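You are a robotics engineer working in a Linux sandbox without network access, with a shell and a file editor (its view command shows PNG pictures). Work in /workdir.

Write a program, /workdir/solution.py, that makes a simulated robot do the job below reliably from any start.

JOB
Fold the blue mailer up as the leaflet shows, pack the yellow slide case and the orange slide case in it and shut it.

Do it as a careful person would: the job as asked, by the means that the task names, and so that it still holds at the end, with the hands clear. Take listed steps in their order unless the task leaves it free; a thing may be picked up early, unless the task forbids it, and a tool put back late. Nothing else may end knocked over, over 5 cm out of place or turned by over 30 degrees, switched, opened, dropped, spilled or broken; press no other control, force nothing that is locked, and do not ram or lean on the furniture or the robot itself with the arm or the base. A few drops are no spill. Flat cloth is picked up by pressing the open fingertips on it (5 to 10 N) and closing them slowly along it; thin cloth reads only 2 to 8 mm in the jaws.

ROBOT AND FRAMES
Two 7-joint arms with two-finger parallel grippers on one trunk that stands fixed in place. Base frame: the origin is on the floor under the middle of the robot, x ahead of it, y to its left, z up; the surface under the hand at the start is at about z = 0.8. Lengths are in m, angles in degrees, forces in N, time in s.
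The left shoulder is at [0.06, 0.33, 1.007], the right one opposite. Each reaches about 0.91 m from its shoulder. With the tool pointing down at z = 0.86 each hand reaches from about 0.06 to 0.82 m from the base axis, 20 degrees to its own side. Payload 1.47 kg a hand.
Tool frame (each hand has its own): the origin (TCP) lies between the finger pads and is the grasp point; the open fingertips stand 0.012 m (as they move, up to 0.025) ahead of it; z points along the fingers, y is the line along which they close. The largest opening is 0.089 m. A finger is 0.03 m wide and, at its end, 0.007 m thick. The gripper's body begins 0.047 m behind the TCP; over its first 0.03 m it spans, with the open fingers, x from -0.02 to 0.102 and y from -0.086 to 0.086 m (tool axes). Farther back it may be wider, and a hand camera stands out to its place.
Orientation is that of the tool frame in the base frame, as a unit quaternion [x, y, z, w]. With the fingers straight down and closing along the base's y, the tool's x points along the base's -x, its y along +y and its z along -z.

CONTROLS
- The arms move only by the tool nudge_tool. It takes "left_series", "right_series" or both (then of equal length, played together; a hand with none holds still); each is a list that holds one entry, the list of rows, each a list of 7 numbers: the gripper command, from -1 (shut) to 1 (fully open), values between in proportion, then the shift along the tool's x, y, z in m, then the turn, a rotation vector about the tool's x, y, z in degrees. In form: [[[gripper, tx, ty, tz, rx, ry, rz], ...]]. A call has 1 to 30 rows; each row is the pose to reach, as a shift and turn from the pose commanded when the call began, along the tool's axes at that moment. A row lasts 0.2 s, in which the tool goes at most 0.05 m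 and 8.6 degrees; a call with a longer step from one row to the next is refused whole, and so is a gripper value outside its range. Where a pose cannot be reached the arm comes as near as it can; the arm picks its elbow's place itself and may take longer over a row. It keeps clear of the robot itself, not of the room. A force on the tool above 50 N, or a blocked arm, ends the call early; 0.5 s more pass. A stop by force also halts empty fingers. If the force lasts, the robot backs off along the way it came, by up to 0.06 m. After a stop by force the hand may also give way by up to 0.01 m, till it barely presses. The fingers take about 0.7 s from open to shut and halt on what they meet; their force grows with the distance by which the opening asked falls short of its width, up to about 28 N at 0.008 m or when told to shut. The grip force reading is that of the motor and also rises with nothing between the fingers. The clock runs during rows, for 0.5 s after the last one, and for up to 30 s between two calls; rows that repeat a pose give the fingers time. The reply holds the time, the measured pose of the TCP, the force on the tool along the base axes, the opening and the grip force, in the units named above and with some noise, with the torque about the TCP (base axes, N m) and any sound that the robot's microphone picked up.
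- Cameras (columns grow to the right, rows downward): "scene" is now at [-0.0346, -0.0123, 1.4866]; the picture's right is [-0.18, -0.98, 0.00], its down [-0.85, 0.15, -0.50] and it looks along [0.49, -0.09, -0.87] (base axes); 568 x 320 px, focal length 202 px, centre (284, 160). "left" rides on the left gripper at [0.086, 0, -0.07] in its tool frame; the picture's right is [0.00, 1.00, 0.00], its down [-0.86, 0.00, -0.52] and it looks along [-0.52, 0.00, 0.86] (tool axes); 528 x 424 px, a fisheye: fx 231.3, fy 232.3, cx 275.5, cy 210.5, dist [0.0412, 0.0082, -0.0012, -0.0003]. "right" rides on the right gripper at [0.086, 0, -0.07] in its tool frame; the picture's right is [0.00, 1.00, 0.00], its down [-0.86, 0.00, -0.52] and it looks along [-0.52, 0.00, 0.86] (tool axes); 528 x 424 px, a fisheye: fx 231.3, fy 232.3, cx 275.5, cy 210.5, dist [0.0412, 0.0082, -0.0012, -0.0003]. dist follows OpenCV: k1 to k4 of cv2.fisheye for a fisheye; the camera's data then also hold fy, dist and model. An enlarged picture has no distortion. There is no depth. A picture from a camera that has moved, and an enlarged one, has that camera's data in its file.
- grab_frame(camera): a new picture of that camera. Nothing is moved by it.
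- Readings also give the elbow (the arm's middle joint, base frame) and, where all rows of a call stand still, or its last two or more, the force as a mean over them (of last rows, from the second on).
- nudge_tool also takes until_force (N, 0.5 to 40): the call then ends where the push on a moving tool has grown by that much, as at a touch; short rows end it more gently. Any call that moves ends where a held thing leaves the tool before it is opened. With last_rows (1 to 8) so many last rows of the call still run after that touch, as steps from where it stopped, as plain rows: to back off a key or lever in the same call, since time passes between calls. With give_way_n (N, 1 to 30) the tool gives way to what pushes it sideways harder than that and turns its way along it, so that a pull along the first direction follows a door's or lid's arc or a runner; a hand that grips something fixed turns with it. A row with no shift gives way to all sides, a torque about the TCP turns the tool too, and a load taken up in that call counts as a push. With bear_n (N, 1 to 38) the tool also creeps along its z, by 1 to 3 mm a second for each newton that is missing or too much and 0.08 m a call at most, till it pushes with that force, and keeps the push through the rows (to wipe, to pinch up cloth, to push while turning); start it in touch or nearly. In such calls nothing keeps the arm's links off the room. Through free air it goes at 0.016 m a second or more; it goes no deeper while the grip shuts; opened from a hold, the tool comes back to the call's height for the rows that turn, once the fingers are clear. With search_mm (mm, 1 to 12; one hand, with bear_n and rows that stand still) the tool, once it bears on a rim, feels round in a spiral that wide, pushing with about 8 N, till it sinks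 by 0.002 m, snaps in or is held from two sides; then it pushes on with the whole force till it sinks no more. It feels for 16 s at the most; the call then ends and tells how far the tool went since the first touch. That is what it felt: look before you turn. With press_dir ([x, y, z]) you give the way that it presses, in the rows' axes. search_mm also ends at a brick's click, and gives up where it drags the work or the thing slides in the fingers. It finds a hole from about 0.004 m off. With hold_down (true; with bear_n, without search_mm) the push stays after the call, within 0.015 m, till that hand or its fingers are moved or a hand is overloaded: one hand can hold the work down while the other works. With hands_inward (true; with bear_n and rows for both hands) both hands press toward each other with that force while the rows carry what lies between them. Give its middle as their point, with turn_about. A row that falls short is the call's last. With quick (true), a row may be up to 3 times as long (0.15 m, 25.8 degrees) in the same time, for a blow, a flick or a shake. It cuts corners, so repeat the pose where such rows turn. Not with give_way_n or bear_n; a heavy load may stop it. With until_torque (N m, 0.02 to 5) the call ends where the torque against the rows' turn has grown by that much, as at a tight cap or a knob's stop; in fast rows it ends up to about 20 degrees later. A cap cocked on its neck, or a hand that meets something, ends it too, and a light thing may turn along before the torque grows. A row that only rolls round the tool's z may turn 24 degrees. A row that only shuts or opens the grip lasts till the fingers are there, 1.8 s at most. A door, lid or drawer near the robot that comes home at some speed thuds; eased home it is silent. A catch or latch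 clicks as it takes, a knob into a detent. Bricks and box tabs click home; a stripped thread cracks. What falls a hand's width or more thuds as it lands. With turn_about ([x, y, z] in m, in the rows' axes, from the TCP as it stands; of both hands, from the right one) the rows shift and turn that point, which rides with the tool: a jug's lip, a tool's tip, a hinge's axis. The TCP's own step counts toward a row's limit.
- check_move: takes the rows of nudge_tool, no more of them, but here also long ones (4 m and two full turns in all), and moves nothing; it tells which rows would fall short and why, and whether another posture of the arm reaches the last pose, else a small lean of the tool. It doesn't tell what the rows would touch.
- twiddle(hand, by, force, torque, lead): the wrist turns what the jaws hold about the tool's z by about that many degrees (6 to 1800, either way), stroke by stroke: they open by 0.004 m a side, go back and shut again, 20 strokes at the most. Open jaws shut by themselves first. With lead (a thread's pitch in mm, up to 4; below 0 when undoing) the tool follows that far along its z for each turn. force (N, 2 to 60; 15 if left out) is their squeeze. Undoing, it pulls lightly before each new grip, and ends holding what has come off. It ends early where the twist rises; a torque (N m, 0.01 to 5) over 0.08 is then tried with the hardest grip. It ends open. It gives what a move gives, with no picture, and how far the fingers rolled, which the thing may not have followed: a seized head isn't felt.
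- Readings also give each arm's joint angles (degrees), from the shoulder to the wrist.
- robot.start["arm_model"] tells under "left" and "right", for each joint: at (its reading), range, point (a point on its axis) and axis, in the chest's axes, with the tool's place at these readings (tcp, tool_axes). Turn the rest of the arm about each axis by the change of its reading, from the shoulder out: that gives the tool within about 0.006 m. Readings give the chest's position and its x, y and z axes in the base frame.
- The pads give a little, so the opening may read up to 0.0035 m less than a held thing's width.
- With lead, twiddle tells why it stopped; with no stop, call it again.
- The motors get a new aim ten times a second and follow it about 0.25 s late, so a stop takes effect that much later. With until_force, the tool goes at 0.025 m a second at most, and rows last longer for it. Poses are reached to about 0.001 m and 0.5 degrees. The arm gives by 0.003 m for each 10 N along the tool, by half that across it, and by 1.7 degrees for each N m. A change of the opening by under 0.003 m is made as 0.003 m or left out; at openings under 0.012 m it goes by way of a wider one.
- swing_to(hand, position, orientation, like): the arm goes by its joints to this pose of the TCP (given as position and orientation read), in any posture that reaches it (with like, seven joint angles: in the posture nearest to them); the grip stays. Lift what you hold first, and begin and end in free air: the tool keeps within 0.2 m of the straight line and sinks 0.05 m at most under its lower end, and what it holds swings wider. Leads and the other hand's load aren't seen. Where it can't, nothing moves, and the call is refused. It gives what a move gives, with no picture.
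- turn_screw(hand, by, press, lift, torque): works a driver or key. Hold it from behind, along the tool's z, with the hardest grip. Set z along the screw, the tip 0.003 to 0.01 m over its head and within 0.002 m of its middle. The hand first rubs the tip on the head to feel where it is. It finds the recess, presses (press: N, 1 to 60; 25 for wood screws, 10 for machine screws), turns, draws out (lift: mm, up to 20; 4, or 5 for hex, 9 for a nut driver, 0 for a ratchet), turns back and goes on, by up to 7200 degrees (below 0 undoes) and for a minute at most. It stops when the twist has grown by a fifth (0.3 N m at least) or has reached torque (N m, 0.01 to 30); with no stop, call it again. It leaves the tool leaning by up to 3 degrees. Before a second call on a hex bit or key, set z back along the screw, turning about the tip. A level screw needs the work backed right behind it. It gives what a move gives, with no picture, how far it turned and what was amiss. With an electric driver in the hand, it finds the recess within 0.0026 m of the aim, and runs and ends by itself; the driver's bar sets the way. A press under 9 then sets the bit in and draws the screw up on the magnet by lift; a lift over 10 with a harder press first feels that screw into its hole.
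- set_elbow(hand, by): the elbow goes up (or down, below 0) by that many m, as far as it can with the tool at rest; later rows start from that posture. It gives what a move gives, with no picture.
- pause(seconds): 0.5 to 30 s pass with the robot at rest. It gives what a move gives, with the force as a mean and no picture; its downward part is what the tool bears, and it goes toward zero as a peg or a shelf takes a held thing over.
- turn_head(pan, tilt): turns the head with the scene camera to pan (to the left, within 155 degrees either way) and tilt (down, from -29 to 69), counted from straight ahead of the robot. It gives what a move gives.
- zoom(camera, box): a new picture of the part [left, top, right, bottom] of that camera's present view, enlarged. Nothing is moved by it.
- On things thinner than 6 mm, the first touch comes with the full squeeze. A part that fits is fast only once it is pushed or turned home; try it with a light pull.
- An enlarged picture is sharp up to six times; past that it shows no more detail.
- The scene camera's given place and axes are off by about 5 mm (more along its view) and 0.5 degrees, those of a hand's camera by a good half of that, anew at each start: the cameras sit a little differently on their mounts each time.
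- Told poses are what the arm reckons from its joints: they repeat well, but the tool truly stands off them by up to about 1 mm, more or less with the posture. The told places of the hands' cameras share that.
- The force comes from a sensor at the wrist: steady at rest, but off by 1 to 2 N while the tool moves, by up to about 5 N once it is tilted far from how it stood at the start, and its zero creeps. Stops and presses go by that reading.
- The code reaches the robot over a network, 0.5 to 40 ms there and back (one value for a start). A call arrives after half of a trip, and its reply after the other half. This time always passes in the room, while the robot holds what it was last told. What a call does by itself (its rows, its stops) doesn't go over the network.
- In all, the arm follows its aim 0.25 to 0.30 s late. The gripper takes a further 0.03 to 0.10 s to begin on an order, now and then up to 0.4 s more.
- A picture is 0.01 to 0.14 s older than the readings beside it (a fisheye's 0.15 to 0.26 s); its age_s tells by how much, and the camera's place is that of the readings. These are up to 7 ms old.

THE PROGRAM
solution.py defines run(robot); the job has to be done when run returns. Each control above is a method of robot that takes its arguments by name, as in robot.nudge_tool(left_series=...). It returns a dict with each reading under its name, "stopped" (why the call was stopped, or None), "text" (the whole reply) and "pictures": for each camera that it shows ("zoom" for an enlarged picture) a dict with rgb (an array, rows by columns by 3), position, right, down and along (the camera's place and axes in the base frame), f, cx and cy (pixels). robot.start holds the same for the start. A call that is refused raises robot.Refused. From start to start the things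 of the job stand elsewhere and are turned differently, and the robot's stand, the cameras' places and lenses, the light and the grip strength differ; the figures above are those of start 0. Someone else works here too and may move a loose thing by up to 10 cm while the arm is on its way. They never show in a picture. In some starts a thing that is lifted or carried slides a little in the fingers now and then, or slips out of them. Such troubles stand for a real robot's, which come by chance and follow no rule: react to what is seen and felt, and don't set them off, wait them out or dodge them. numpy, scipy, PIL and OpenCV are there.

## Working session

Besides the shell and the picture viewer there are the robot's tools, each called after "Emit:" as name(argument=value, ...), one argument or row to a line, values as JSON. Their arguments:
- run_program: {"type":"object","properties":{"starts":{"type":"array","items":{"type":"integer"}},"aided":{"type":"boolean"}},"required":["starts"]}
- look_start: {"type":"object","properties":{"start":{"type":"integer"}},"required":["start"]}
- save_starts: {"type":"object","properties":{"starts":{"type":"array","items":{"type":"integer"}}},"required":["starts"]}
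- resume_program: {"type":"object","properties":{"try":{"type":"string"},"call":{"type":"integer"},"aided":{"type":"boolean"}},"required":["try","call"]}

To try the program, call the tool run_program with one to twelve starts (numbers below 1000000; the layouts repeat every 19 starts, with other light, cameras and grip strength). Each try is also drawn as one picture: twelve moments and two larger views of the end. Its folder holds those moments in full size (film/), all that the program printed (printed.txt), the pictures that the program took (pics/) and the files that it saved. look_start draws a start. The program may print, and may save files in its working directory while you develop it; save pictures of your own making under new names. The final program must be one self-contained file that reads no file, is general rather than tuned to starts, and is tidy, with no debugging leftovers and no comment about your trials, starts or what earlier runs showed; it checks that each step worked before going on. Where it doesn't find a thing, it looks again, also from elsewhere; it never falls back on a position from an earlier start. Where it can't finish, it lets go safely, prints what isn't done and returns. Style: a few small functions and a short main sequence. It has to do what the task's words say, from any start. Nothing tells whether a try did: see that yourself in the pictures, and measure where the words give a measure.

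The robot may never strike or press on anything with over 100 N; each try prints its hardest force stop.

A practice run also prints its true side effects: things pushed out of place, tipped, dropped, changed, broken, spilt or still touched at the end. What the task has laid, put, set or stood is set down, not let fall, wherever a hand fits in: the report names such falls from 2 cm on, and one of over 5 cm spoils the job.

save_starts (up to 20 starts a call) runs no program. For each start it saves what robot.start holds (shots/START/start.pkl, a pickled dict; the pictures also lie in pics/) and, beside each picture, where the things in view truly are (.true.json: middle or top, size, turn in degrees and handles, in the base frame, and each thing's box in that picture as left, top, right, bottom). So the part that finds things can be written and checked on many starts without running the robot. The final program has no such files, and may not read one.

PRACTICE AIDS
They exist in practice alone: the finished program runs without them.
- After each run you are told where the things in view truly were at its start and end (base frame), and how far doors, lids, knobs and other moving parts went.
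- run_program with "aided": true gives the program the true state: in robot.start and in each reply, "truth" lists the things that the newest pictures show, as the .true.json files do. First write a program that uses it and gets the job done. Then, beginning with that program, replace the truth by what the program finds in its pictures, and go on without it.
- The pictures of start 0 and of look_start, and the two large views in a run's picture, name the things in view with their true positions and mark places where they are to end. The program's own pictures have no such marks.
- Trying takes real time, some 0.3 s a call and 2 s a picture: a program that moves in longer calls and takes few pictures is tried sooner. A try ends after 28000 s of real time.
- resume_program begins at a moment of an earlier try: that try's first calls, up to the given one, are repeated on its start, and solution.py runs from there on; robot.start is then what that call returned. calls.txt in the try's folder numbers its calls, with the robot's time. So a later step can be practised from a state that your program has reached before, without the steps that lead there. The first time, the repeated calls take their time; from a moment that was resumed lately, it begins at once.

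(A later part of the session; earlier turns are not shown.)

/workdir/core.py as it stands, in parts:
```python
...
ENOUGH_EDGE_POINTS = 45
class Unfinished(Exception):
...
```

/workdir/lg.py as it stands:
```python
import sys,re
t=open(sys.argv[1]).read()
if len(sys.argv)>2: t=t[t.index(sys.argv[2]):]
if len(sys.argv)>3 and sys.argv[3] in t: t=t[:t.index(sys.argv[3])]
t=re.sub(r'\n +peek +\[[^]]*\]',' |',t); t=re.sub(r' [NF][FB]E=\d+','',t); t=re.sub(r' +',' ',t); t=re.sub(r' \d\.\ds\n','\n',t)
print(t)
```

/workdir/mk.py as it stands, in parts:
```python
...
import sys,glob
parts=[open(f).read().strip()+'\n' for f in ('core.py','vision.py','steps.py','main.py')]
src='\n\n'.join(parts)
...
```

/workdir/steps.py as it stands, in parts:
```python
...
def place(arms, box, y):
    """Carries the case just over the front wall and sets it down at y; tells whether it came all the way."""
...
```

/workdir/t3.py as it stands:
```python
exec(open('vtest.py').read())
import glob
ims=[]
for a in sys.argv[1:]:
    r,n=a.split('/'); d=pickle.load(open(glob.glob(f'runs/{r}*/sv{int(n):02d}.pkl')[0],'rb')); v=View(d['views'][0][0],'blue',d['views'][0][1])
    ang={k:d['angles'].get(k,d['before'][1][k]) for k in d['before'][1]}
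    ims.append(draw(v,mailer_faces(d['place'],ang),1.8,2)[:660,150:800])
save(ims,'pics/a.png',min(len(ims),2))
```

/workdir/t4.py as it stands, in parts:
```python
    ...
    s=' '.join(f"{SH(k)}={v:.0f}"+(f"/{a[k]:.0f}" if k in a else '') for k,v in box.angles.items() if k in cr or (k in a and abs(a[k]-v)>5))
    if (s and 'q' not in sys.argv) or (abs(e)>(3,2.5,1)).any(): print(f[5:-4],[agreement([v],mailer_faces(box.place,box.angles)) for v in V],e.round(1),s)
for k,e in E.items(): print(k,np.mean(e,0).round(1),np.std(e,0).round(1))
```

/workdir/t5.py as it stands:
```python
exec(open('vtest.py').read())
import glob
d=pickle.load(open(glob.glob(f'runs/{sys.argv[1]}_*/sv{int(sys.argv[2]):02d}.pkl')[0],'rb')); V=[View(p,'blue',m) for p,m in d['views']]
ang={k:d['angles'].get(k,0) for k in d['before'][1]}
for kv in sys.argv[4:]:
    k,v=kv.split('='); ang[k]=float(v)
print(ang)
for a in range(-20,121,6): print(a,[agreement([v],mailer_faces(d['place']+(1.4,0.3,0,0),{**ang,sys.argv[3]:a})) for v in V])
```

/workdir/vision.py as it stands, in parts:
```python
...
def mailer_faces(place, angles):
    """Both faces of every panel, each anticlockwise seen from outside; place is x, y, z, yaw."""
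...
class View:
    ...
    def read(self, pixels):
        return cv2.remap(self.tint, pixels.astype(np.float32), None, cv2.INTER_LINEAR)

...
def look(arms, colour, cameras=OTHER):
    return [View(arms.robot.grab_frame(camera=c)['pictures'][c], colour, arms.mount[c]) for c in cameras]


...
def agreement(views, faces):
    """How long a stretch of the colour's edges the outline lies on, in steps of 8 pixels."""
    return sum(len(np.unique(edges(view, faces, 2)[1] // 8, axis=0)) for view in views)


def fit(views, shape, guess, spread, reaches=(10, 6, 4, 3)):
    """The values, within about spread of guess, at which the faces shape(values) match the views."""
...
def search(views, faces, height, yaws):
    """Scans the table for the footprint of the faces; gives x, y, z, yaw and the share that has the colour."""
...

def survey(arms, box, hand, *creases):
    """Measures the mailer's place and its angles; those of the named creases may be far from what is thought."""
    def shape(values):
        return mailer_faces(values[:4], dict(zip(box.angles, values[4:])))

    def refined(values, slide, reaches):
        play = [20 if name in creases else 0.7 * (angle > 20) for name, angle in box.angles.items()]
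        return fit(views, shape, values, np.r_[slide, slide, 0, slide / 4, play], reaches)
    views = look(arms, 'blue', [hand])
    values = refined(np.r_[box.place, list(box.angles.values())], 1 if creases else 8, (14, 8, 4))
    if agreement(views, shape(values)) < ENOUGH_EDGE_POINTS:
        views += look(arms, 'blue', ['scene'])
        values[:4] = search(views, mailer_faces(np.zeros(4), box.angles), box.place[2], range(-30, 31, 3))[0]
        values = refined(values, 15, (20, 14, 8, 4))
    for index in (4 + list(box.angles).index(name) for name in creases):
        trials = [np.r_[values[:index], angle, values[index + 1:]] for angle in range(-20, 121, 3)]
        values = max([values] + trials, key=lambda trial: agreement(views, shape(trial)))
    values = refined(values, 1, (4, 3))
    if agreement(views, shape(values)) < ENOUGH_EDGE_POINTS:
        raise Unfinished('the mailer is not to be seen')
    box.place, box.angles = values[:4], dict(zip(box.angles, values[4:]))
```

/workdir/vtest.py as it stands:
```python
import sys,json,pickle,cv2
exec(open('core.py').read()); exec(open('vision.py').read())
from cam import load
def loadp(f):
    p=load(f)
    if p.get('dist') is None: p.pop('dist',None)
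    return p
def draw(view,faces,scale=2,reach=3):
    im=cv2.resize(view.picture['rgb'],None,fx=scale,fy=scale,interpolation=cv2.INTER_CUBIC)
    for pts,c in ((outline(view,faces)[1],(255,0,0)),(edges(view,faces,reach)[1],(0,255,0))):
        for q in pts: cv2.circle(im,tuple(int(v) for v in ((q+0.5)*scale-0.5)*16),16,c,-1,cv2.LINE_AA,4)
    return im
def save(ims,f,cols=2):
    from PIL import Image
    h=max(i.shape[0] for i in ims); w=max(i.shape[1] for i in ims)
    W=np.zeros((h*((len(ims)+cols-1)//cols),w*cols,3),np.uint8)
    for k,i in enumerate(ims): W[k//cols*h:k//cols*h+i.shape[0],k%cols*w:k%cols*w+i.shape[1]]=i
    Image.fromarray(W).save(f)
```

Emit:
run_program(
  starts=[19,13,37,9,4,27],
  aided=true,
)

```text
start 19: the program ran to its end; ended at 399 s after 230 calls; force stops 0; side effects: none; picture: runs/037_start19/film.png
truly, at the start (base frame, m): blue mailer middle [0.33, 0.018, 0.816], turned 0.0 degrees; yellow slide case middle [0.262, -0.24, 0.824], turned 0.0 degrees; blue mailer inside top [0.33, 0.02, 0.818], turned 0.0 degrees; orange slide case middle [0.396, -0.299, 0.823], turned 24.0 degrees; blue mailer inner wall middle [0.33, -0.132, 0.816], turned to 0.0 degrees (shut 90.0, open 0.0); mailer leaflet middle [0.58, 0.045, 0.933], turned -90.0 degrees; blue mailer right back ear middle [0.429, 0.117, 0.816], turned to 0.0 degrees (shut 90.0, open 0.0); blue mailer back wall middle [0.33, 0.118, 0.816], turned to -0.0 degrees (shut 90.0, open 0.0); blue mailer right side middle [0.429, 0.018, 0.816], turned to -0.0 degrees (shut 90.0, open 0.0); packing board middle [0.33, 0.045, 0.807], turned -90.0 degrees; blue mailer wall top middle [0.33, -0.107, 0.816], turned to 0.0 degrees (shut 90.0, open 0.0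); blue mailer right lid wing middle [0.419, 0.215, 0.816], turned to 0.0 degrees (shut 90.0, open 0.0); blue mailer front wall middle [0.33, -0.081, 0.816], turned to -0.0 degrees (shut 90.0, open 0.0); blue mailer lid middle [0.33, 0.212, 0.816], turned to 0.0 degrees (shut 90.0, open 0.0); blue mailer right front ear middle [0.429, -0.083, 0.816], turned to -0.0 degrees (shut 90.0, open 0.0); blue mailer left back ear middle [0.231, 0.117, 0.816], turned to 0.0 degrees (shut 90.0, open 0.0)
truly, at the end (base frame, m): blue mailer middle [0.328, 0.017, 0.816], turned 0.0 degrees; yellow slide case middle [0.262, -0.24, 0.824], turned 0.0 degrees; blue mailer inside top [0.328, 0.019, 0.818], turned 0.0 degrees; orange slide case middle [0.396, -0.303, 0.822], turned 23.0 degrees; blue mailer right back ear middle [0.38, 0.092, 0.84], turned to 84.9 degrees (shut 90.0, open 0.0); blue mailer left back ear middle [0.275, 0.093, 0.841], turned to 84.4 degrees (shut 90.0, open 0.0); blue mailer back wall middle [0.328, 0.116, 0.817], turned to 0.2 degrees (shut 90.0, open 0.0); blue mailer lid middle [0.328, 0.21, 0.817], turned to -0.3 degrees (shut 90.0, open 0.0); packing board middle [0.33, 0.045, 0.807], turned -90.0 degrees; blue mailer right lid wing middle [0.417, 0.213, 0.817], turned to 0.0 degrees (shut 90.0, open 0.0); blue mailer right side middle [0.406, 0.017, 0.839], turned to 86.7 degrees (shut 90.0, open 0.0); blue mailer left lid wing middle [0.239, 0.213, 0.817], turned to 0.0 degrees (shut 90.0, open 0.0); blue mailer left side middle [0.25, 0.017, 0.839], turned to 86.1 degrees (shut 90.0, open 0.0); blue mailer inner wall middle [0.328, -0.097, 0.862], turned to 44.5 degrees (shut 90.0, open 0.0); blue mailer lid flap middle [0.328, 0.3, 0.817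], turned to 0.0 degrees (shut 90.0, open 0.0); blue mailer left front ear middle [0.279, -0.059, 0.841], turned to 85.5 degrees (shut 90.0, open 0.0)
truly, parts that move: blue mailer inner wall turns from 90 (shut) to 0 (open) degrees: 0 at the start, 0 to 98.3 on the way, 44.5 at the end; blue mailer right back ear turns from 90 (shut) to 0 (open) degrees: 0 at the start, -27.9 to 148.2 on the way, 84.9 at the end; blue mailer back wall turns from 90 (shut) to 0 (open) degrees: -0 at the start, -0 to 0.8 on the way, 0.2 at the end; blue mailer right side turns from 90 (shut) to 0 (open) degrees: -0 at the start, -0 to 146.4 on the way, 86.7 at the end; blue mailer wall top turns from 90 (shut) to 0 (open) degrees: 0 at the start, 0 to 87 on the way, 40.9 at the end; blue mailer right lid wing turns from 90 (shut) to 0 (open) degrees: 0 at the start, 0 to 0 on the way, 0 at the end; blue mailer front wall turns from 90 (shut) to 0 (open) degrees: -0 at the start, -0 to 87.6 on the way, 23.2 at the end; blue mailer lid turns from 90 (shut) to 0 (open) degrees: 0 at the start, -0.5 to 0 on the way, -0.3 at the end
FAILED roll and lock the front wall 394.5 the tabs are not in their slots

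start 13: the program ran to its end; ended at 426 s after 257 calls; force stops 0; side effects: none; picture: runs/037_start13/film.png
truly, at the start (base frame, m): blue mailer middle [0.43, 0.068, 0.816], turned 0.0 degrees; yellow slide case middle [0.362, -0.19, 0.824], turned 0.0 degrees; blue mailer inside top [0.43, 0.07, 0.818], turned 0.0 degrees; orange slide case middle [0.459, -0.2, 0.824], turned -95.0 degrees; blue mailer left back ear middle [0.331, 0.167, 0.816], turned to 0.0 degrees (shut 90.0, open 0.0); blue mailer back wall middle [0.43, 0.168, 0.816], turned to -0.0 degrees (shut 90.0, open 0.0); blue mailer left side middle [0.331, 0.068, 0.816], turned to 0.0 degrees (shut 90.0, open 0.0); packing board middle [0.43, 0.095, 0.807], turned -90.0 degrees; blue mailer left lid wing middle [0.341, 0.264, 0.816], turned to 0.0 degrees (shut 90.0, open 0.0); blue mailer lid middle [0.43, 0.262, 0.816], turned to 0.0 degrees (shut 90.0, open 0.0); blue mailer right back ear middle [0.529, 0.167, 0.816], turned to 0.0 degrees (shut 90.0, open 0.0); blue mailer left front ear middle [0.331, -0.033, 0.816], turned to -0.0 degrees (shut 90.0, open 0.0); blue mailer right side middle [0.529, 0.068, 0.816], turned to 0.0 degrees (shut 90.0, open 0.0); blue mailer front wall middle [0.43, -0.031, 0.816], turned to -0.0 degrees (shut 90.0, open 0.0); blue mailer inner wall middle [0.43, -0.082, 0.816], turned to 0.0 degrees (shut 90.0, open 0.0); blue mailer wall top middle [0.43, -0.057, 0.816], turned to 0.0 degrees (shut 90.0, open 0.0)
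truly, at the end (base frame, m): blue mailer middle [0.43, 0.068, 0.816], turned 0.0 degrees; yellow slide case middle [0.362, -0.19, 0.824], turned 0.0 degrees; blue mailer inside top [0.43, 0.07, 0.818], turned 0.0 degrees; orange slide case middle [0.459, -0.2, 0.824], turned -95.0 degrees; blue mailer left back ear middle [0.377, 0.144, 0.84], turned to 83.8 degrees (shut 90.0, open 0.0); blue mailer right back ear middle [0.482, 0.145, 0.841], turned to 83.6 degrees (shut 90.0, open 0.0); blue mailer back wall middle [0.429, 0.168, 0.817], turned to 0.4 degrees (shut 90.0, open 0.0); blue mailer lid middle [0.429, 0.262, 0.817], turned to -0.5 degrees (shut 90.0, open 0.0); packing board middle [0.43, 0.095, 0.807], turned -90.0 degrees; blue mailer left side middle [0.353, 0.068, 0.839], turned to 87.4 degrees (shut 90.0, open 0.0); blue mailer right side middle [0.508, 0.069, 0.839], turned to 86.0 degrees (shut 90.0, open 0.0); blue mailer left lid wing middle [0.34, 0.264, 0.817], turned to 0.0 degrees (shut 90.0, open 0.0); blue mailer right lid wing middle [0.518, 0.265, 0.817], turned to 0.0 degrees (shut 90.0, open 0.0); blue mailer inner wall middle [0.431, -0.029, 0.876], turned to 14.4 degrees (shut 90.0, open 0.0); blue mailer wall top middle [0.431, -0.039, 0.852], turned to 54.0 degrees (shut 90.0, open 0.0); blue mailer lid flap middle [0.428, 0.351, 0.817], turned to -0.0 degrees (shut 90.0, open 0.0)
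truly, parts that move: blue mailer left back ear turns from 90 (shut) to 0 (open) degrees: 0 at the start, -27.4 to 146.5 on the way, 83.8 at the end; blue mailer back wall turns from 90 (shut) to 0 (open) degrees: -0 at the start, -0 to 0.5 on the way, 0.4 at the end; blue mailer left side turns from 90 (shut) to 0 (open) degrees: 0 at the start, 0 to 145.8 on the way, 87.4 at the end; blue mailer left lid wing turns from 90 (shut) to 0 (open) degrees: 0 at the start, 0 to 0 on the way, 0 at the end; blue mailer lid turns from 90 (shut) to 0 (open) degrees: 0 at the start, -0.5 to 0 on the way, -0.5 at the end; blue mailer right back ear turns from 90 (shut) to 0 (open) degrees: 0 at the start, -21.8 to 146.5 on the way, 83.6 at the end; blue mailer left front ear turns from 90 (shut) to 0 (open) degrees: -0 at the start, -27.5 to 149.5 on the way, 85.3 at the end; blue mailer right side turns from 90 (shut) to 0 (open) degrees: 0 at the start, 0 to 143.8 on the way, 86 at the end
FAILED roll and lock the front wall 421.6 the tabs are not in their slots

start 37: the program ran to its end; ended at 247 s after 153 calls; force stops 0; side effects: none; picture: runs/037_start37/film.png
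truly, at the start (base frame, m): blue mailer middle [0.48, 0.168, 0.816], turned 0.0 degrees; yellow slide case middle [0.425, -0.156, 0.82], turned 180.0 degrees; blue mailer inside top [0.48, 0.17, 0.818], turned 0.0 degrees; orange slide case middle [0.542, -0.073, 0.824], turned 58.0 degrees; blue mailer left back ear middle [0.381, 0.267, 0.816], turned to 0.0 degrees (shut 90.0, open 0.0); blue mailer left lid wing middle [0.391, 0.364, 0.816], turned to 0.0 degrees (shut 90.0, open 0.0); blue mailer left side middle [0.381, 0.168, 0.816], turned to 0.0 degrees (shut 90.0, open 0.0); blue mailer back wall middle [0.48, 0.268, 0.816], turned to -0.0 degrees (shut 90.0, open 0.0); blue mailer lid middle [0.48, 0.362, 0.816], turned to 0.0 degrees (shut 90.0, open 0.0); packing board middle [0.48, 0.195, 0.807], turned -90.0 degrees; blue mailer left front ear middle [0.381, 0.067, 0.816], turned to -0.0 degrees (shut 90.0, open 0.0); blue mailer right back ear middle [0.579, 0.267, 0.816], turned to 0.0 degrees (shut 90.0, open 0.0); blue mailer inner wall middle [0.48, 0.018, 0.816], turned to 0.0 degrees (shut 90.0, open 0.0); blue mailer lid flap middle [0.48, 0.451, 0.816], turned to 0.0 degrees (shut 90.0, open 0.0); blue mailer right lid wing middle [0.569, 0.364, 0.816], turned to 0.0 degrees (shut 90.0, open 0.0); blue mailer front wall middle [0.48, 0.069, 0.816], turned to -0.0 degrees (shut 90.0, open 0.0)
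truly, at the end (base frame, m): blue mailer middle [0.484, 0.168, 0.816], turned -2.0 degrees; yellow slide case middle [0.425, -0.158, 0.819], turned -180.0 degrees; blue mailer inside top [0.484, 0.17, 0.818], turned -2.0 degrees; orange slide case middle [0.542, -0.073, 0.824], turned 58.0 degrees; blue mailer front wall middle [0.481, 0.069, 0.817], turned to 0.2 degrees (shut 90.0, open 0.0); blue mailer wall top middle [0.48, 0.043, 0.817], turned to -0.0 degrees (shut 90.0, open 0.0); blue mailer inner wall middle [0.479, 0.018, 0.817], turned to -0.0 degrees (shut 90.0, open 0.0); blue mailer left front ear middle [0.397, 0.07, 0.839], turned to -12.9 degrees (shut 90.0, open 0.0); blue mailer right front ear middle [0.573, 0.064, 0.833], turned to -5.5 degrees (shut 90.0, open 0.0); blue mailer left side middle [0.406, 0.171, 0.839], turned to 87.3 degrees (shut 90.0, open 0.0); blue mailer right side middle [0.574, 0.166, 0.835], turned to 52.6 degrees (shut 90.0, open 0.0); packing board middle [0.48, 0.195, 0.807], turned -90.0 degrees; blue mailer left back ear middle [0.403, 0.269, 0.839], turned to -12.9 degrees (shut 90.0, open 0.0); blue mailer back wall middle [0.486, 0.268, 0.817], turned to 0.0 degrees (shut 90.0, open 0.0); blue mailer right back ear middle [0.579, 0.264, 0.833], turned to -6.1 degrees (shut 90.0, open 0.0); blue mailer lid middle [0.489, 0.362, 0.817], turned to -0.0 degrees (shut 90.0, open 0.0)
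truly, parts that move: blue mailer left back ear turns from 90 (shut) to 0 (open) degrees: 0 at the start, -27.9 to 0 on the way, -12.9 at the end; blue mailer left lid wing turns from 90 (shut) to 0 (open) degrees: 0 at the start, 0 to 0 on the way, 0 at the end; blue mailer left side turns from 90 (shut) to 0 (open) degrees: 0 at the start, 0 to 146.5 on the way, 87.3 at the end; blue mailer back wall turns from 90 (shut) to 0 (open) degrees: -0 at the start, -0 to 0.1 on the way, 0 at the end; blue mailer lid turns from 90 (shut) to 0 (open) degrees: 0 at the start, 0 to 0 on the way, -0 at the end; blue mailer left front ear turns from 90 (shut) to 0 (open) degrees: -0 at the start, -27.9 to -0 on the way, -12.9 at the end; blue mailer right back ear turns from 90 (shut) to 0 (open) degrees: 0 at the start, -27 to 0 on the way, -6.1 at the end; blue mailer inner wall turns from 90 (shut) to 0 (open) degrees: 0 at the start, 0 to 0 on the way, -0 at the end
FAILED fold the sides up 243.3 the far side does not stay folded

start 9: the program ran to its end; ended at 403 s after 246 calls; force stops 0; side effects: none; picture: runs/037_start9/film.png
truly, at the start (base frame, m): blue mailer middle [0.38, 0.168, 0.816], turned 0.0 degrees; yellow slide case middle [0.313, -0.122, 0.824], turned 83.0 degrees; blue mailer inside top [0.38, 0.17, 0.818], turned 0.0 degrees; orange slide case middle [0.436, -0.152, 0.822], turned -19.0 degrees; blue mailer back wall middle [0.38, 0.268, 0.816], turned to -0.0 degrees (shut 90.0, open 0.0); blue mailer right back ear middle [0.479, 0.267, 0.816], turned to 0.0 degrees (shut 90.0, open 0.0); packing board middle [0.38, 0.195, 0.807], turned -90.0 degrees; blue mailer lid middle [0.38, 0.362, 0.816], turned to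 0.0 degrees (shut 90.0, open 0.0); blue mailer left back ear middle [0.281, 0.267, 0.816], turned to 0.0 degrees (shut 90.0, open 0.0); blue mailer inner wall middle [0.38, 0.018, 0.816], turned to 0.0 degrees (shut 90.0, open 0.0); blue mailer right side middle [0.479, 0.168, 0.816], turned to 0.0 degrees (shut 90.0, open 0.0); blue mailer right lid wing middle [0.469, 0.365, 0.816], turned to 0.0 degrees (shut 90.0, open 0.0); blue mailer left side middle [0.281, 0.168, 0.816], turned to 0.0 degrees (shut 90.0, open 0.0); blue mailer left lid wing middle [0.291, 0.365, 0.816], turned to 0.0 degrees (shut 90.0, open 0.0); mailer leaflet middle [0.63, 0.195, 0.933], turned -90.0 degrees; blue mailer wall top middle [0.38, 0.043, 0.816], turned to 0.0 degrees (shut 90.0, open 0.0)
truly, at the end (base frame, m): blue mailer middle [0.381, 0.168, 0.816], turned 0.0 degrees; yellow slide case middle [0.313, -0.122, 0.824], turned 83.0 degrees; blue mailer inside top [0.381, 0.17, 0.818], turned 0.0 degrees; orange slide case middle [0.436, -0.156, 0.821], turned -17.0 degrees; blue mailer right back ear middle [0.434, 0.244, 0.84], turned to 84.4 degrees (shut 90.0, open 0.0); blue mailer left back ear middle [0.329, 0.244, 0.84], turned to 84.7 degrees (shut 90.0, open 0.0); blue mailer back wall middle [0.382, 0.268, 0.817], turned to 0.1 degrees (shut 90.0, open 0.0); blue mailer lid middle [0.382, 0.362, 0.817], turned to -0.1 degrees (shut 90.0, open 0.0); packing board middle [0.38, 0.195, 0.807], turned -90.0 degrees; blue mailer right lid wing middle [0.471, 0.364, 0.817], turned to 0.0 degrees (shut 90.0, open 0.0); blue mailer right side middle [0.459, 0.168, 0.839], turned to 86.4 degrees (shut 90.0, open 0.0); blue mailer left lid wing middle [0.293, 0.365,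 0.817], turned to 0.0 degrees (shut 90.0, open 0.0); blue mailer left side middle [0.303, 0.169, 0.839], turned to 86.6 degrees (shut 90.0, open 0.0); blue mailer inner wall middle [0.381, 0.07, 0.876], turned to 10.6 degrees (shut 90.0, open 0.0); blue mailer wall top middle [0.381, 0.061, 0.852], turned to 57.1 degrees (shut 90.0, open 0.0); blue mailer lid flap middle [0.383, 0.451, 0.817], turned to 0.0 degrees (shut 90.0, open 0.0)
truly, parts that move: blue mailer back wall turns from 90 (shut) to 0 (open) degrees: -0 at the start, -0 to 0.4 on the way, 0.1 at the end; blue mailer right back ear turns from 90 (shut) to 0 (open) degrees: 0 at the start, -23.2 to 147.4 on the way, 84.4 at the end; blue mailer lid turns from 90 (shut) to 0 (open) degrees: 0 at the start, -0.4 to 0 on the way, -0.1 at the end; blue mailer left back ear turns from 90 (shut) to 0 (open) degrees: 0 at the start, -24.2 to 148 on the way, 84.7 at the end; blue mailer inner wall turns from 90 (shut) to 0 (open) degrees: 0 at the start, 0 to 27.8 on the way, 10.6 at the end; blue mailer right side turns from 90 (shut) to 0 (open) degrees: 0 at the start, 0 to 144.3 on the way, 86.4 at the end; blue mailer right lid wing turns from 90 (shut) to 0 (open) degrees: 0 at the start, 0 to 0 on the way, 0 at the end; blue mailer left side turns from 90 (shut) to 0 (open) degrees: 0 at the start, 0 to 144.6 on the way, 86.6 at the end
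FAILED roll and lock the front wall 397.9 the tabs are not in their slots

start 4: the program ran to its end; ended at 403 s after 248 calls; force stops 0; side effects: none; picture: runs/037_start4/film.png
truly, at the start (base frame, m): blue mailer middle [0.38, 0.168, 0.816], turned 0.0 degrees; yellow slide case middle [0.312, -0.09, 0.824], turned 0.0 degrees; blue mailer inside top [0.38, 0.17, 0.818], turned 0.0 degrees; orange slide case middle [0.431, -0.139, 0.824], turned -63.0 degrees; blue mailer back wall middle [0.38, 0.268, 0.816], turned to -0.0 degrees (shut 90.0, open 0.0); packing board middle [0.38, 0.195, 0.807], turned -90.0 degrees; blue mailer right back ear middle [0.479, 0.267, 0.816], turned to 0.0 degrees (shut 90.0, open 0.0); blue mailer lid middle [0.38, 0.362, 0.816], turned to 0.0 degrees (shut 90.0, open 0.0); blue mailer left back ear middle [0.281, 0.267, 0.816], turned to 0.0 degrees (shut 90.0, open 0.0); blue mailer right side middle [0.479, 0.168, 0.816], turned to 0.0 degrees (shut 90.0, open 0.0); blue mailer right lid wing middle [0.469, 0.365, 0.816], turned to 0.0 degrees (shut 90.0, open 0.0); blue mailer left side middle [0.281, 0.168, 0.816], turned to 0.0 degrees (shut 90.0, open 0.0); blue mailer left lid wing middle [0.291, 0.365, 0.816], turned to 0.0 degrees (shut 90.0, open 0.0); mailer leaflet middle [0.63, 0.195, 0.933], turned -90.0 degrees; blue mailer inner wall middle [0.38, 0.018, 0.816], turned to 0.0 degrees (shut 90.0, open 0.0); blue mailer lid flap middle [0.38, 0.451, 0.816], turned to 0.0 degrees (shut 90.0, open 0.0)
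truly, at the end (base frame, m): blue mailer middle [0.382, 0.168, 0.816], turned -1.0 degrees; yellow slide case middle [0.312, -0.09, 0.824], turned 0.0 degrees; blue mailer inside top [0.382, 0.17, 0.818], turned -1.0 degrees; orange slide case middle [0.431, -0.139, 0.824], turned -63.0 degrees; blue mailer left back ear middle [0.33, 0.244, 0.841], turned to 84.8 degrees (shut 90.0, open 0.0); blue mailer right back ear middle [0.436, 0.244, 0.841], turned to 82.4 degrees (shut 90.0, open 0.0); blue mailer back wall middle [0.383, 0.268, 0.817], turned to 0.4 degrees (shut 90.0, open 0.0); blue mailer lid middle [0.384, 0.362, 0.817], turned to -0.5 degrees (shut 90.0, open 0.0); packing board middle [0.38, 0.195, 0.807], turned -90.0 degrees; blue mailer inner wall middle [0.381, 0.072, 0.876], turned to 13.5 degrees (shut 90.0, open 0.0); blue mailer left lid wing middle [0.295, 0.366, 0.817], turned to 0.0 degrees (shut 90.0, open 0.0); blue mailer right lid wing middle [0.473, 0.363, 0.817], turned to 0.0 degrees (shut 90.0, open 0.0); blue mailer left side middle [0.304, 0.169, 0.839], turned to 86.2 degrees (shut 90.0, open 0.0); blue mailer right side middle [0.46, 0.167, 0.839], turned to 86.1 degrees (shut 90.0, open 0.0); blue mailer wall top middle [0.38, 0.062, 0.853], turned to 54.3 degrees (shut 90.0, open 0.0); blue mailer lid flap middle [0.385, 0.451, 0.817], turned to 0.0 degrees (shut 90.0, open 0.0)
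truly, parts that move: blue mailer back wall turns from 90 (shut) to 0 (open) degrees: -0 at the start, -0 to 0.9 on the way, 0.4 at the end; blue mailer right back ear turns from 90 (shut) to 0 (open) degrees: 0 at the start, -22.2 to 144.6 on the way, 82.4 at the end; blue mailer lid turns from 90 (shut) to 0 (open) degrees: 0 at the start, -0.7 to 0 on the way, -0.5 at the end; blue mailer left back ear turns from 90 (shut) to 0 (open) degrees: 0 at the start, -22 to 148.6 on the way, 84.8 at the end; blue mailer right side turns from 90 (shut) to 0 (open) degrees: 0 at the start, 0 to 144 on the way, 86.1 at the end; blue mailer right lid wing turns from 90 (shut) to 0 (open) degrees: 0 at the start, 0 to 0 on the way, 0 at the end; blue mailer left side turns from 90 (shut) to 0 (open) degrees: 0 at the start, 0 to 143.9 on the way, 86.2 at the end; blue mailer left lid wing turns from 90 (shut) to 0 (open) degrees: 0 at the start, 0 to 0 on the way, 0 at the end
FAILED roll and lock the front wall 398.6 the tabs are not in their slots

start 27: the program ran to its end; ended at 200 s after 137 calls; force stops 0; side effects: none; picture: runs/037_start27/film.png
truly, at the start (base frame, m): blue mailer middle [0.38, 0.118, 0.816], turned 0.0 degrees; yellow slide case middle [0.333, -0.092, 0.824], turned -1.0 degrees; blue mailer inside top [0.38, 0.12, 0.818], turned 0.0 degrees; orange slide case middle [0.446, -0.172, 0.824], turned -172.0 degrees; blue mailer back wall middle [0.38, 0.218, 0.816], turned to -0.0 degrees (shut 90.0, open 0.0); blue mailer lid middle [0.38, 0.312, 0.816], turned to 0.0 degrees (shut 90.0, open 0.0); blue mailer right back ear middle [0.479, 0.217, 0.816], turned to 0.0 degrees (shut 90.0, open 0.0); blue mailer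 right lid wing middle [0.469, 0.314, 0.816], turned to 0.0 degrees (shut 90.0, open 0.0); packing board middle [0.38, 0.145, 0.807], turned -90.0 degrees; blue mailer left back ear middle [0.281, 0.217, 0.816], turned to 0.0 degrees (shut 90.0, open 0.0); blue mailer left lid wing middle [0.291, 0.314, 0.816], turned to 0.0 degrees (shut 90.0, open 0.0); blue mailer right side middle [0.479, 0.118, 0.816], turned to 0.0 degrees (shut 90.0, open 0.0); blue mailer inner wall middle [0.38, -0.032, 0.816], turned to 0.0 degrees (shut 90.0, open 0.0); blue mailer lid flap middle [0.38, 0.401, 0.816], turned to 0.0 degrees (shut 90.0, open 0.0); blue mailer left side middle [0.281, 0.118, 0.816], turned to 0.0 degrees (shut 90.0, open 0.0); mailer leaflet middle [0.63, 0.145, 0.933], turned -90.0 degrees
truly, at the end (base frame, m): blue mailer middle [0.384, 0.141, 0.816], turned -2.0 degrees; yellow slide case middle [0.333, -0.092, 0.824], turned -1.0 degrees; blue mailer inside top [0.384, 0.142, 0.818], turned -2.0 degrees; orange slide case middle [0.446, -0.172, 0.824], turned -172.0 degrees; blue mailer front wall middle [0.382, 0.042, 0.817], turned to 0.1 degrees (shut 90.0, open 0.0); blue mailer wall top middle [0.381, 0.016, 0.817], turned to -0.0 degrees (shut 90.0, open 0.0); blue mailer inner wall middle [0.38, -0.01, 0.817], turned to -0.0 degrees (shut 90.0, open 0.0); blue mailer left front ear middle [0.29, 0.042, 0.833], turned to -5.8 degrees (shut 90.0, open 0.0); blue mailer right front ear middle [0.48, 0.036, 0.817], turned to 0.0 degrees (shut 90.0, open 0.0); packing board middle [0.38, 0.145, 0.807], turned -90.0 degrees; blue mailer left side middle [0.294, 0.143, 0.835], turned to 54.2 degrees (shut 90.0, open 0.0); blue mailer right side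 middle [0.483, 0.138, 0.817], turned to 0.0 degrees (shut 90.0, open 0.0); blue mailer back wall middle [0.387, 0.24, 0.816], turned to 0.0 degrees (shut 90.0, open 0.0); blue mailer left back ear middle [0.295, 0.242, 0.833], turned to -6.2 degrees (shut 90.0, open 0.0); blue mailer lid middle [0.389, 0.334, 0.816], turned to -0.0 degrees (shut 90.0, open 0.0); blue mailer right back ear middle [0.486, 0.237, 0.817], turned to 0.0 degrees (shut 90.0, open 0.0)
truly, parts that move: blue mailer back wall turns from 90 (shut) to 0 (open) degrees: -0 at the start, -0 to -0 on the way, 0 at the end; blue mailer lid turns from 90 (shut) to 0 (open) degrees: 0 at the start, 0 to 0 on the way, -0 at the end; blue mailer right back ear turns from 90 (shut) to 0 (open) degrees: 0 at the start, 0 to 0 on the way, 0 at the end; blue mailer right lid wing turns from 90 (shut) to 0 (open) degrees: 0 at the start, 0 to 0 on the way, 0 at the end; blue mailer left back ear turns from 90 (shut) to 0 (open) degrees: 0 at the start, -21 to 0 on the way, -6.2 at the end; blue mailer left lid wing turns from 90 (shut) to 0 (open) degrees: 0 at the start, 0 to 0 on the way, 0 at the end; blue mailer right side turns from 90 (shut) to 0 (open) degrees: 0 at the start, 0 to 0 on the way, 0 at the end; blue mailer inner wall turns from 90 (shut) to 0 (open) degrees: 0 at the start, 0 to 0 on the way, -0 at the end
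FAILED fold the sides up 195.6 the near side does not stay folded
```

```bash
cd /workdir; python lg.py runs/037_start9/log.txt "== roll" | cut -c1-140 | sed -n '9,30p'; echo; python lg.py runs/037_start19/log.txt "== roll" | cut -c1-140 | sed -n '9,26p'; echo; python lg.py runs/037_start27/log.txt "== fold the sides" | grep -v pry | cut -c1-140 | head -32
```

```text
 sv10 t=216 [101] [ 1.2 0.6 -0.2] FRW=28/29 IW=15/10
 226.9 crease_top r e=-0.0,-0.0,-0.2 F=0.5,-1.3,-0.7 g=0.0/23 | FRW=87
 236.1 crease_top r e=0.7,2.8,7.9 F=0.0,0.5,10.2 g=0.0/22 | FS=87 NS=87 FRW=85 WT=81 IW=19
 237.5 crease_top r e=-0.6,-0.1,0.6 F=0.7,-1.0,0.8 g=0.0/23 | FRW=86 WT=60 IW=14
 239.9 roll_front r e=-0.1,-0.3,1.9 F=-0.5,-1.3,3.3 g=45.5/0 
 243.5 roll_front r e=0.1,5.0,7.6 F=0.1,3.5,9.2 g=28.8/4 
 245.0 roll_front r e=-0.2,-0.7,3.7 F=-0.5,-3.8,7.5 g=37.3/5 
 246.2 roll_front r e=-0.2,2.4,2.8 F=1.1,1.1,4.5 g=34.0/11 
 247.3 roll_front r e=-0.1,0.9,1.6 F=1.1,0.6,2.7 g=34.7/16 
 248.3 roll_front r e=-0.3,-0.0,0.9 F=1.0,0.0,1.9 g=35.2/15 
 249.2 roll_front r e=-0.2,-0.3,0.8 F=1.5,0.2,1.8 g=35.2/15 
 252.8 roll_front r e=-0.2,0.4,0.6 F=1.5,0.9,4.6 g=37.3/0 
 254.0 roll_front r e=-0.2,0.8,0.0 F=1.0,0.4,4.6 g=33.6/10 
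 255.1 roll_front r e=-0.6,-0.3,-1.3 F=1.6,0.4,2.6 g=33.6/9 
 256.1 roll_front r e=-0.5,-0.9,-1.7 F=1.3,0.1,2.0 g=33.6/8 
 257.0 roll_front r e=-0.5,-1.0,-2.2 F=-1.3,-0.2,1.4 g=33.6/9 
 258.6 roll_front r e=0.2,-0.1,0.0 F=-0.8,0.1,4.6 g=37.3/1 
 260.3 roll_front r e=0.5,0.4,0.1 F=-0.8,1.0,4.5 g=33.1/5 
 261.4 roll_front r e=0.3,-1.5,-1.3 F=-0.1,0.2,2.2 g=33.6/14 
 262.4 roll_front r e=0.2,-1.4,-1.0 F=0.8,-0.2,2.1 g=33.1/13 
 263.3 roll_front r e=0.2,-1.6,-1.4 F=1.5,-0.1,1.8 g=33.1/13 
 265.4 roll_front r e=-0.8,0.7,-0.3 F=1.0,0.8,4.4 g=38.0/1 

 sv11 t=251 [112] [ 1.5 1.8 -0.2] FRW=27/28 IW=15/11
 261.9 crease_top r e=-0.6,-0.2,-0.2 F=-0.2,-1.4,-0.5 g=0.0/23 | FRW=88
 271.2 crease_top r e=-0.2,3.1,6.7 F=-1.2,-1.3,10.4 g=0.0/22 | FS=88 NS=88 FRW=85 WT=83 IW=20
 272.7 crease_top r e=-0.7,-0.3,-0.2 F=0.0,-2.6,1.4 g=0.0/22 | WT=63 IW=15
 275.2 roll_front r e=-0.1,-0.6,1.3 F=-0.7,-1.4,3.0 g=45.1/0 
 281.4 roll_front r e=0.6,7.3,11.7 F=-5.4,5.4,21.1 g=27.3/6 
 283.6 roll_front r e=1.1,14.3,13.0 F=-3.8,15.4,20.6 g=34.0/6 
 287.5 roll_front r e=1.6,5.9,3.2 F=0.5,8.3,7.4 g=28.3/0 
 288.7 roll_front r e=1.2,7.4,2.0 F=2.0,12.9,2.1 g=27.3/20 
 289.7 roll_front r e=0.4,8.1,2.2 F=0.7,13.8,2.0 g=27.3/20 
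 290.7 roll_front r e=0.3,7.6,1.4 F=0.6,12.6,1.6 g=27.3/20 
 292.2 roll_front r e=0.4,1.8,1.2 F=-1.1,1.7,6.4 g=34.4/1 
 293.9 roll_front r e=0.3,4.8,1.6 F=0.7,6.6,5.0 g=27.9/0 
 295.1 roll_front r e=0.2,6.2,1.1 F=0.3,11.0,2.2 g=27.9/20 
 296.1 roll_front r e=-0.2,7.1,1.7 F=0.2,11.4,2.3 g=27.9/20 
 297.1 roll_front r e=-0.7,6.2,1.2 F=0.2,10.4,1.8 g=27.9/19 
 298.7 roll_front r e=0.2,1.6,1.1 F=-1.0,1.4,6.8 g=34.4/2 
 300.4 roll_front r e=0.1,4.6,1.5 F=-1.3,7.3,5.1 g=27.9/0 

== fold the sides up 48.6 [ -2 -28 12 146 6 62 95] [ 47 3 1 116 0 61 138]
 sv5 t=54 [120] [ 0.2 -0.9 -0.1]
 58.4 press r e=-0.3,0.1,2.7 F=-0.9,-1.1,5.0 g=0.0/23 
 59.6 press r e=0.4,0.3,10.4 F=-4.5,-4.1,17.2 g=0.0/23 
 60.8 press r e=2.2,1.4,16.6 F=-6.7,-5.7,27.6 g=0.0/22 
 61.8 press r e=4.8,3.1,18.4 F=-2.7,-3.1,28.2 g=0.0/22 
 62.6 press r e=5.9,3.9,20.0 F=-2.0,-1.7,30.3 g=0.0/23 
 sv6 t=63 [120] [-0.8 -0.6 -0.1]
 78.3 fold l e=-0.8,-0.6,3.9 F=-6.1,0.4,7.3 g=46.4/3 
 79.3 settle l e=-1.4,-1.3,3.6 F=-7.4,0.3,7.7 g=46.7/3 
 93.6 fold l e=-0.4,0.7,0.2 F=0.1,-0.1,-0.1 g=45.2/0 
 sv7 t=97 [119] [-0.8 -1.3 0.5] NS=-29/85/-9/-9
 sv8 t=121 [142] [-0.9 -1.2 0.5] NS=8/53/-6
 sv9 t=146 [135] [-0.3 -1.3 0.5] NS=8/53/-6
 sv10 t=171 [131] [-0.2 -1.1 0.5] NS=7/54/-6
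 sv11 t=196 [136] [-0.3 -1.1 0.5] NS=7/54/-6
FAILED fold the sides up 195.6 the near side does not stay folded
 197.5 withdraw l e=1.0,0.2,1.1 F=0.2,-0.1,0.2 g=8.0/0 r e=-0.2,0.1,0.8 F=-0.7,0.2,2.4 g=8.0/0 
 199.5 withdraw l e=1.0,0.6,0.6 F=-0.2,-0.1,0.3 g=8.0/0 r e=-0.2,-0.0,-0.1 F=0.0,-0.3,-0.1 g=8.0/0 
```

```bash
cd /workdir && python t3.py 037_start27/7 037_start27/8; python t5.py 037_start27 7 'near side' | tr '\n' ' ' | cut -c300-; echo; python t5.py 037_start27 8 'near side' | tr '\n' ' ' | cut -c300-; echo; grep -h "sv" runs/037_start37/log.txt | cut -c1-100
```

```text
   sv1 t=28 [111] [ 0.2  0.9 -0.1]  0.2s
   sv2 t=33 [132] [1.3 2.4 0.1]  0.2s
   sv3 t=41 [130] [1.5 2.7 0.1]  0.2s
   sv4 t=64 [131] [1.5 2.3 0.3] NS=4/5 0.7s
   sv5 t=99 [105] [1.2 2.1 0.3] NS=88/87 NBE=0/-13 NFE=0/-13 0.6s
   sv6 t=133 [114] [ 0.8  1.7 -0.4] NBE=0/-13 NFE=0/-13 FS=15/14 0.6s
   sv7 t=170 [93] [0.8 3.1 0.1] NBE=0/-13 NFE=0/-13 FS=-29/87 FBE=0/-12 FFE=0/-12 0.7s
   sv8 t=195 [118] [1.5 1.5 0.3] NBE=0/-13 NFE=0/-13 FS=5/54 FBE=0/-6 0.6s
   sv9 t=219 [110] [1.7 1.7 0.2] NBE=0/-13 NFE=0/-13 FS=7/53 FBE=0/-6 0.7s
   sv10 t=243 [105] [0.7 2.5 0.3] NBE=0/-13 NFE=0/-13 FS=53/53 FBE=0/-6 0.7sTraceback (most recent call last):
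  File "/workdir/t5.py", line 3, in <module>
    d=pickle.load(open(glob.glob(f'runs/{sys.argv[1]}_*/sv{int(sys.argv[2]):02d}.pkl')[0],'rb')); V=[View(p,'blue',m) for p,m in d['views']]
                       ~~~~~~~~~~~~~~~~~~~~~~~~~~~~~~~~~~~~~~~~~~~~~~~~~~~~~~~~~~~~~~~^^^
IndexError: list index out of range
Traceback (most recent call last):
  File "/workdir/t5.py", line 3, in <module>
    d=pickle.load(open(glob.glob(f'runs/{sys.argv[1]}_*/sv{int(sys.argv[2]):02d}.pkl')[0],'rb')); V=[View(p,'blue',m) for p,m in d['views']]
                       ~~~~~~~~~~~~~~~~~~~~~~~~~~~~~~~~~~~~~~~~~~~~~~~~~~~~~~~~~~~~~~~^^^
IndexError: list index out of range
```

View /workdir/pics/a.png

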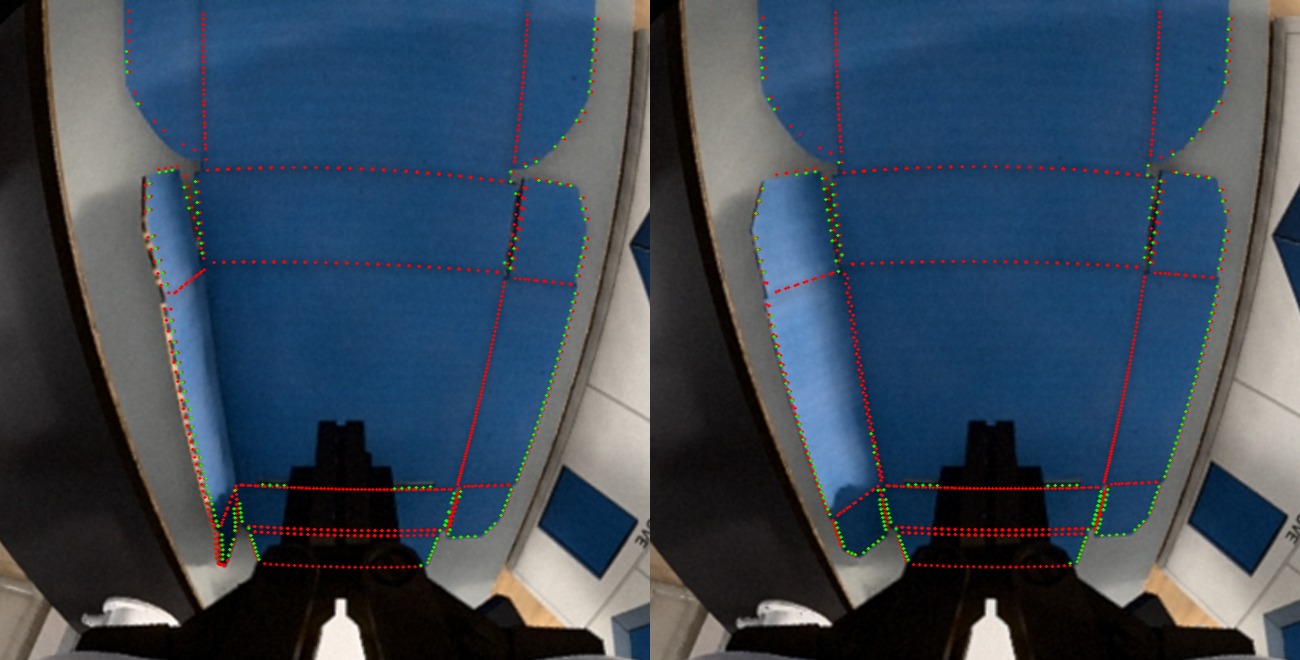

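```bash
cd /workdir && sed -i "s/runs\/{sys.argv\[1\]}_\*/runs\/{sys.argv[1]}*/" t5.py && python - <<'EOF'
s=open('vision.py').read()
old=s[s.index("def survey("):]
new='''def survey(arms, box, hand, *creases):
    """Measures the mailer's place and its angles; those of the named creases may be far from what is thought."""
    def shape(values):
        return mailer_faces(values[:4], dict(zip(box.angles, values[4:])))

    def score(values):
        return agreement(views, shape(values))

    def refined(values, slide, reaches):
        play = [6 if name in creases else 0.7 * (angle > 20) + 2 * name.endswith(' ear') for name, angle in box.angles.items()]
        return fit(views, shape, values, np.r_[slide, slide, 0, slide / 4, play], reaches)
    views = look(arms, 'blue', [hand])
    values = refined(np.r_[box.place, list(box.angles.values())], 1 if creases else 8, (14, 8, 4))
    if score(values) < ENOUGH_EDGE_POINTS:
        views += look(arms, 'blue', ['scene'])
        values[:4] = search(views, mailer_faces(np.zeros(4), box.angles), box.place[2], range(-30, 31, 3))[0]
        values = refined(values, 15, (20, 14, 8, 4))
    for name in creases:
        index, lowest = 4 + list(box.angles).index(name), -18 * name.endswith(' ear')
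        trials = [np.r_[values[:index], angle, values[index + 1:]] for angle in range(lowest, 121, 3)]
        trials = [max(trials[k:k + 10], key=score) for k in range(0, len(trials), 10)]
        values = max([values] + [refined(trial, 1, (6, 3)) for trial in trials], key=score)
    if score(values) < ENOUGH_EDGE_POINTS:
        raise Unfinished('the mailer is not to be seen')
    box.place, box.angles = values[:4], dict(zip(box.angles, values[4:]))
'''
open('vision.py','w').write(s.replace(old,new))
s=open('t4.py').read()
s=s.replace("    if (s and 'q' not in sys.argv) or","    bad=any(k in a and abs(a[k]-box.angles[k])>5 for k in cr)\n    if (s and 'q' not in sys.argv) or bad or").replace("(abs(e)>(3,2.5,1))","(abs(e)>(3.2,3,1))")
open('t4.py','w').write(s)
EOF
time python t4.py 033,036,037 q own
```

```text
033_start2/sv04 [128] [-3.   1.3  0.6] NS=47/12
the mailer is not to be seen
033_start6/sv14 [78] [-1.1 -0.9  0.3] NW=117/102
033_start6/sv15 [75] [-0.6 -1.1  0.1] FW=106/101
033_start6/sv19 [85] [ 0.2  0.6 -0. ] BW=12/42
033_start6/sv27 [57] [-0.3  1.1 -0.2] BW=32/89 TUC=45/86
033_start8/sv14 [57] [ 0.4  0.7 -0.8] FRW=116/90 NFE=80/90 FFE=80/90
036_start6/sv01 [79] [-5.3 -1.7 -0.3] FRW=91/89 NS=83/89 FS=82/89
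037_start13/sv05 [120] [0.7 1.4 0. ] NFE=-4/-13 FS=20/15
037_start19/sv12 [130] [-2.2 -1.  -0.5] FRW=-2/50 WT=81/50 IW=97/54 FFE=96/85
037_start19/sv13 [137] [-2.  -0.4 -0.6] FRW=23/13 WT=83/50 IW=99/53
037_start19/sv14 [122] [-0.8  0.4 -0.4] FRW=17/23 WT=83/41 IW=99/44
037_start27/sv08 [135] [-0.9 -1.2  0.4] NS=9/53 NBE=0/-6 NFE=2/-6
037_start27/sv09 [135] [-0.3 -1.3  0.5] NS=8/53 NBE=1/-6 NFE=3/-6
037_start27/sv10 [130] [-0.3 -1.1  0.5] NS=6/54 NBE=1/-6 NFE=3/-6
037_start27/sv11 [137] [-0.3 -1.2  0.5] NS=7/54 NBE=1/-6 NFE=2/-6
037_start37/sv08 [143] [1.4 1.5 0.3] FS=6/54 FBE=1/-6 FFE=4/-6
037_start37/sv09 [136] [1.6 1.7 0.3] FS=7/53 FBE=1/-6 FFE=3/-6
037_start37/sv10 [136] [0.5 1.8 0.3] FS=7/53 FBE=1/-6 FFE=3/-6
037_start4/sv11 [126] [-2.9  0.5 -0.8] FRW=57/50 WT=84/52 IW=99/14
037_start9/sv10 [105] [ 1.1  0.6 -0.1] FRW=28/29 IW=15/10
037_start9/sv11 [133] [-0.8 -0.2 -0.4] FRW=26/47 WT=83/55 IW=99/11
037_start9/sv12 [138] [-0.3 -0.3 -0.7] FRW=37/47 WT=83/56 IW=98/11
033_start2 [-1.2  0.2  0.1] [1.  0.7 0.3]
033_start6 [-0.1 -0.4  0. ] [0.5 1.  0.1]
033_start8 [ 0.6  0.1 -0.4] [0.4 0.8 0.2]
036_start6 [-5.3 -1.7 -0.3] [0. 0. 0.]
037_start13 [ 0.8  0.3 -0.1] [0.5 0.6 0.3]
037_start19 [ 0.4  0.3 -0.2] [1.1 0.9 0.2]
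037_start27 [-0.3 -0.6  0.2] [0.4 0.7 0.3]
037_start37 [1.1 1.9 0.1] [0.5 0.4 0.2]
037_start4 [-1.2  1.1 -0.1] [0.8 0.4 0.2]
037_start9 [ 0.3 -0.2 -0.2] [0.5 0.7 0.2]
real	2m3.785s
user	2m2.726s
sys	0m0.249s
```

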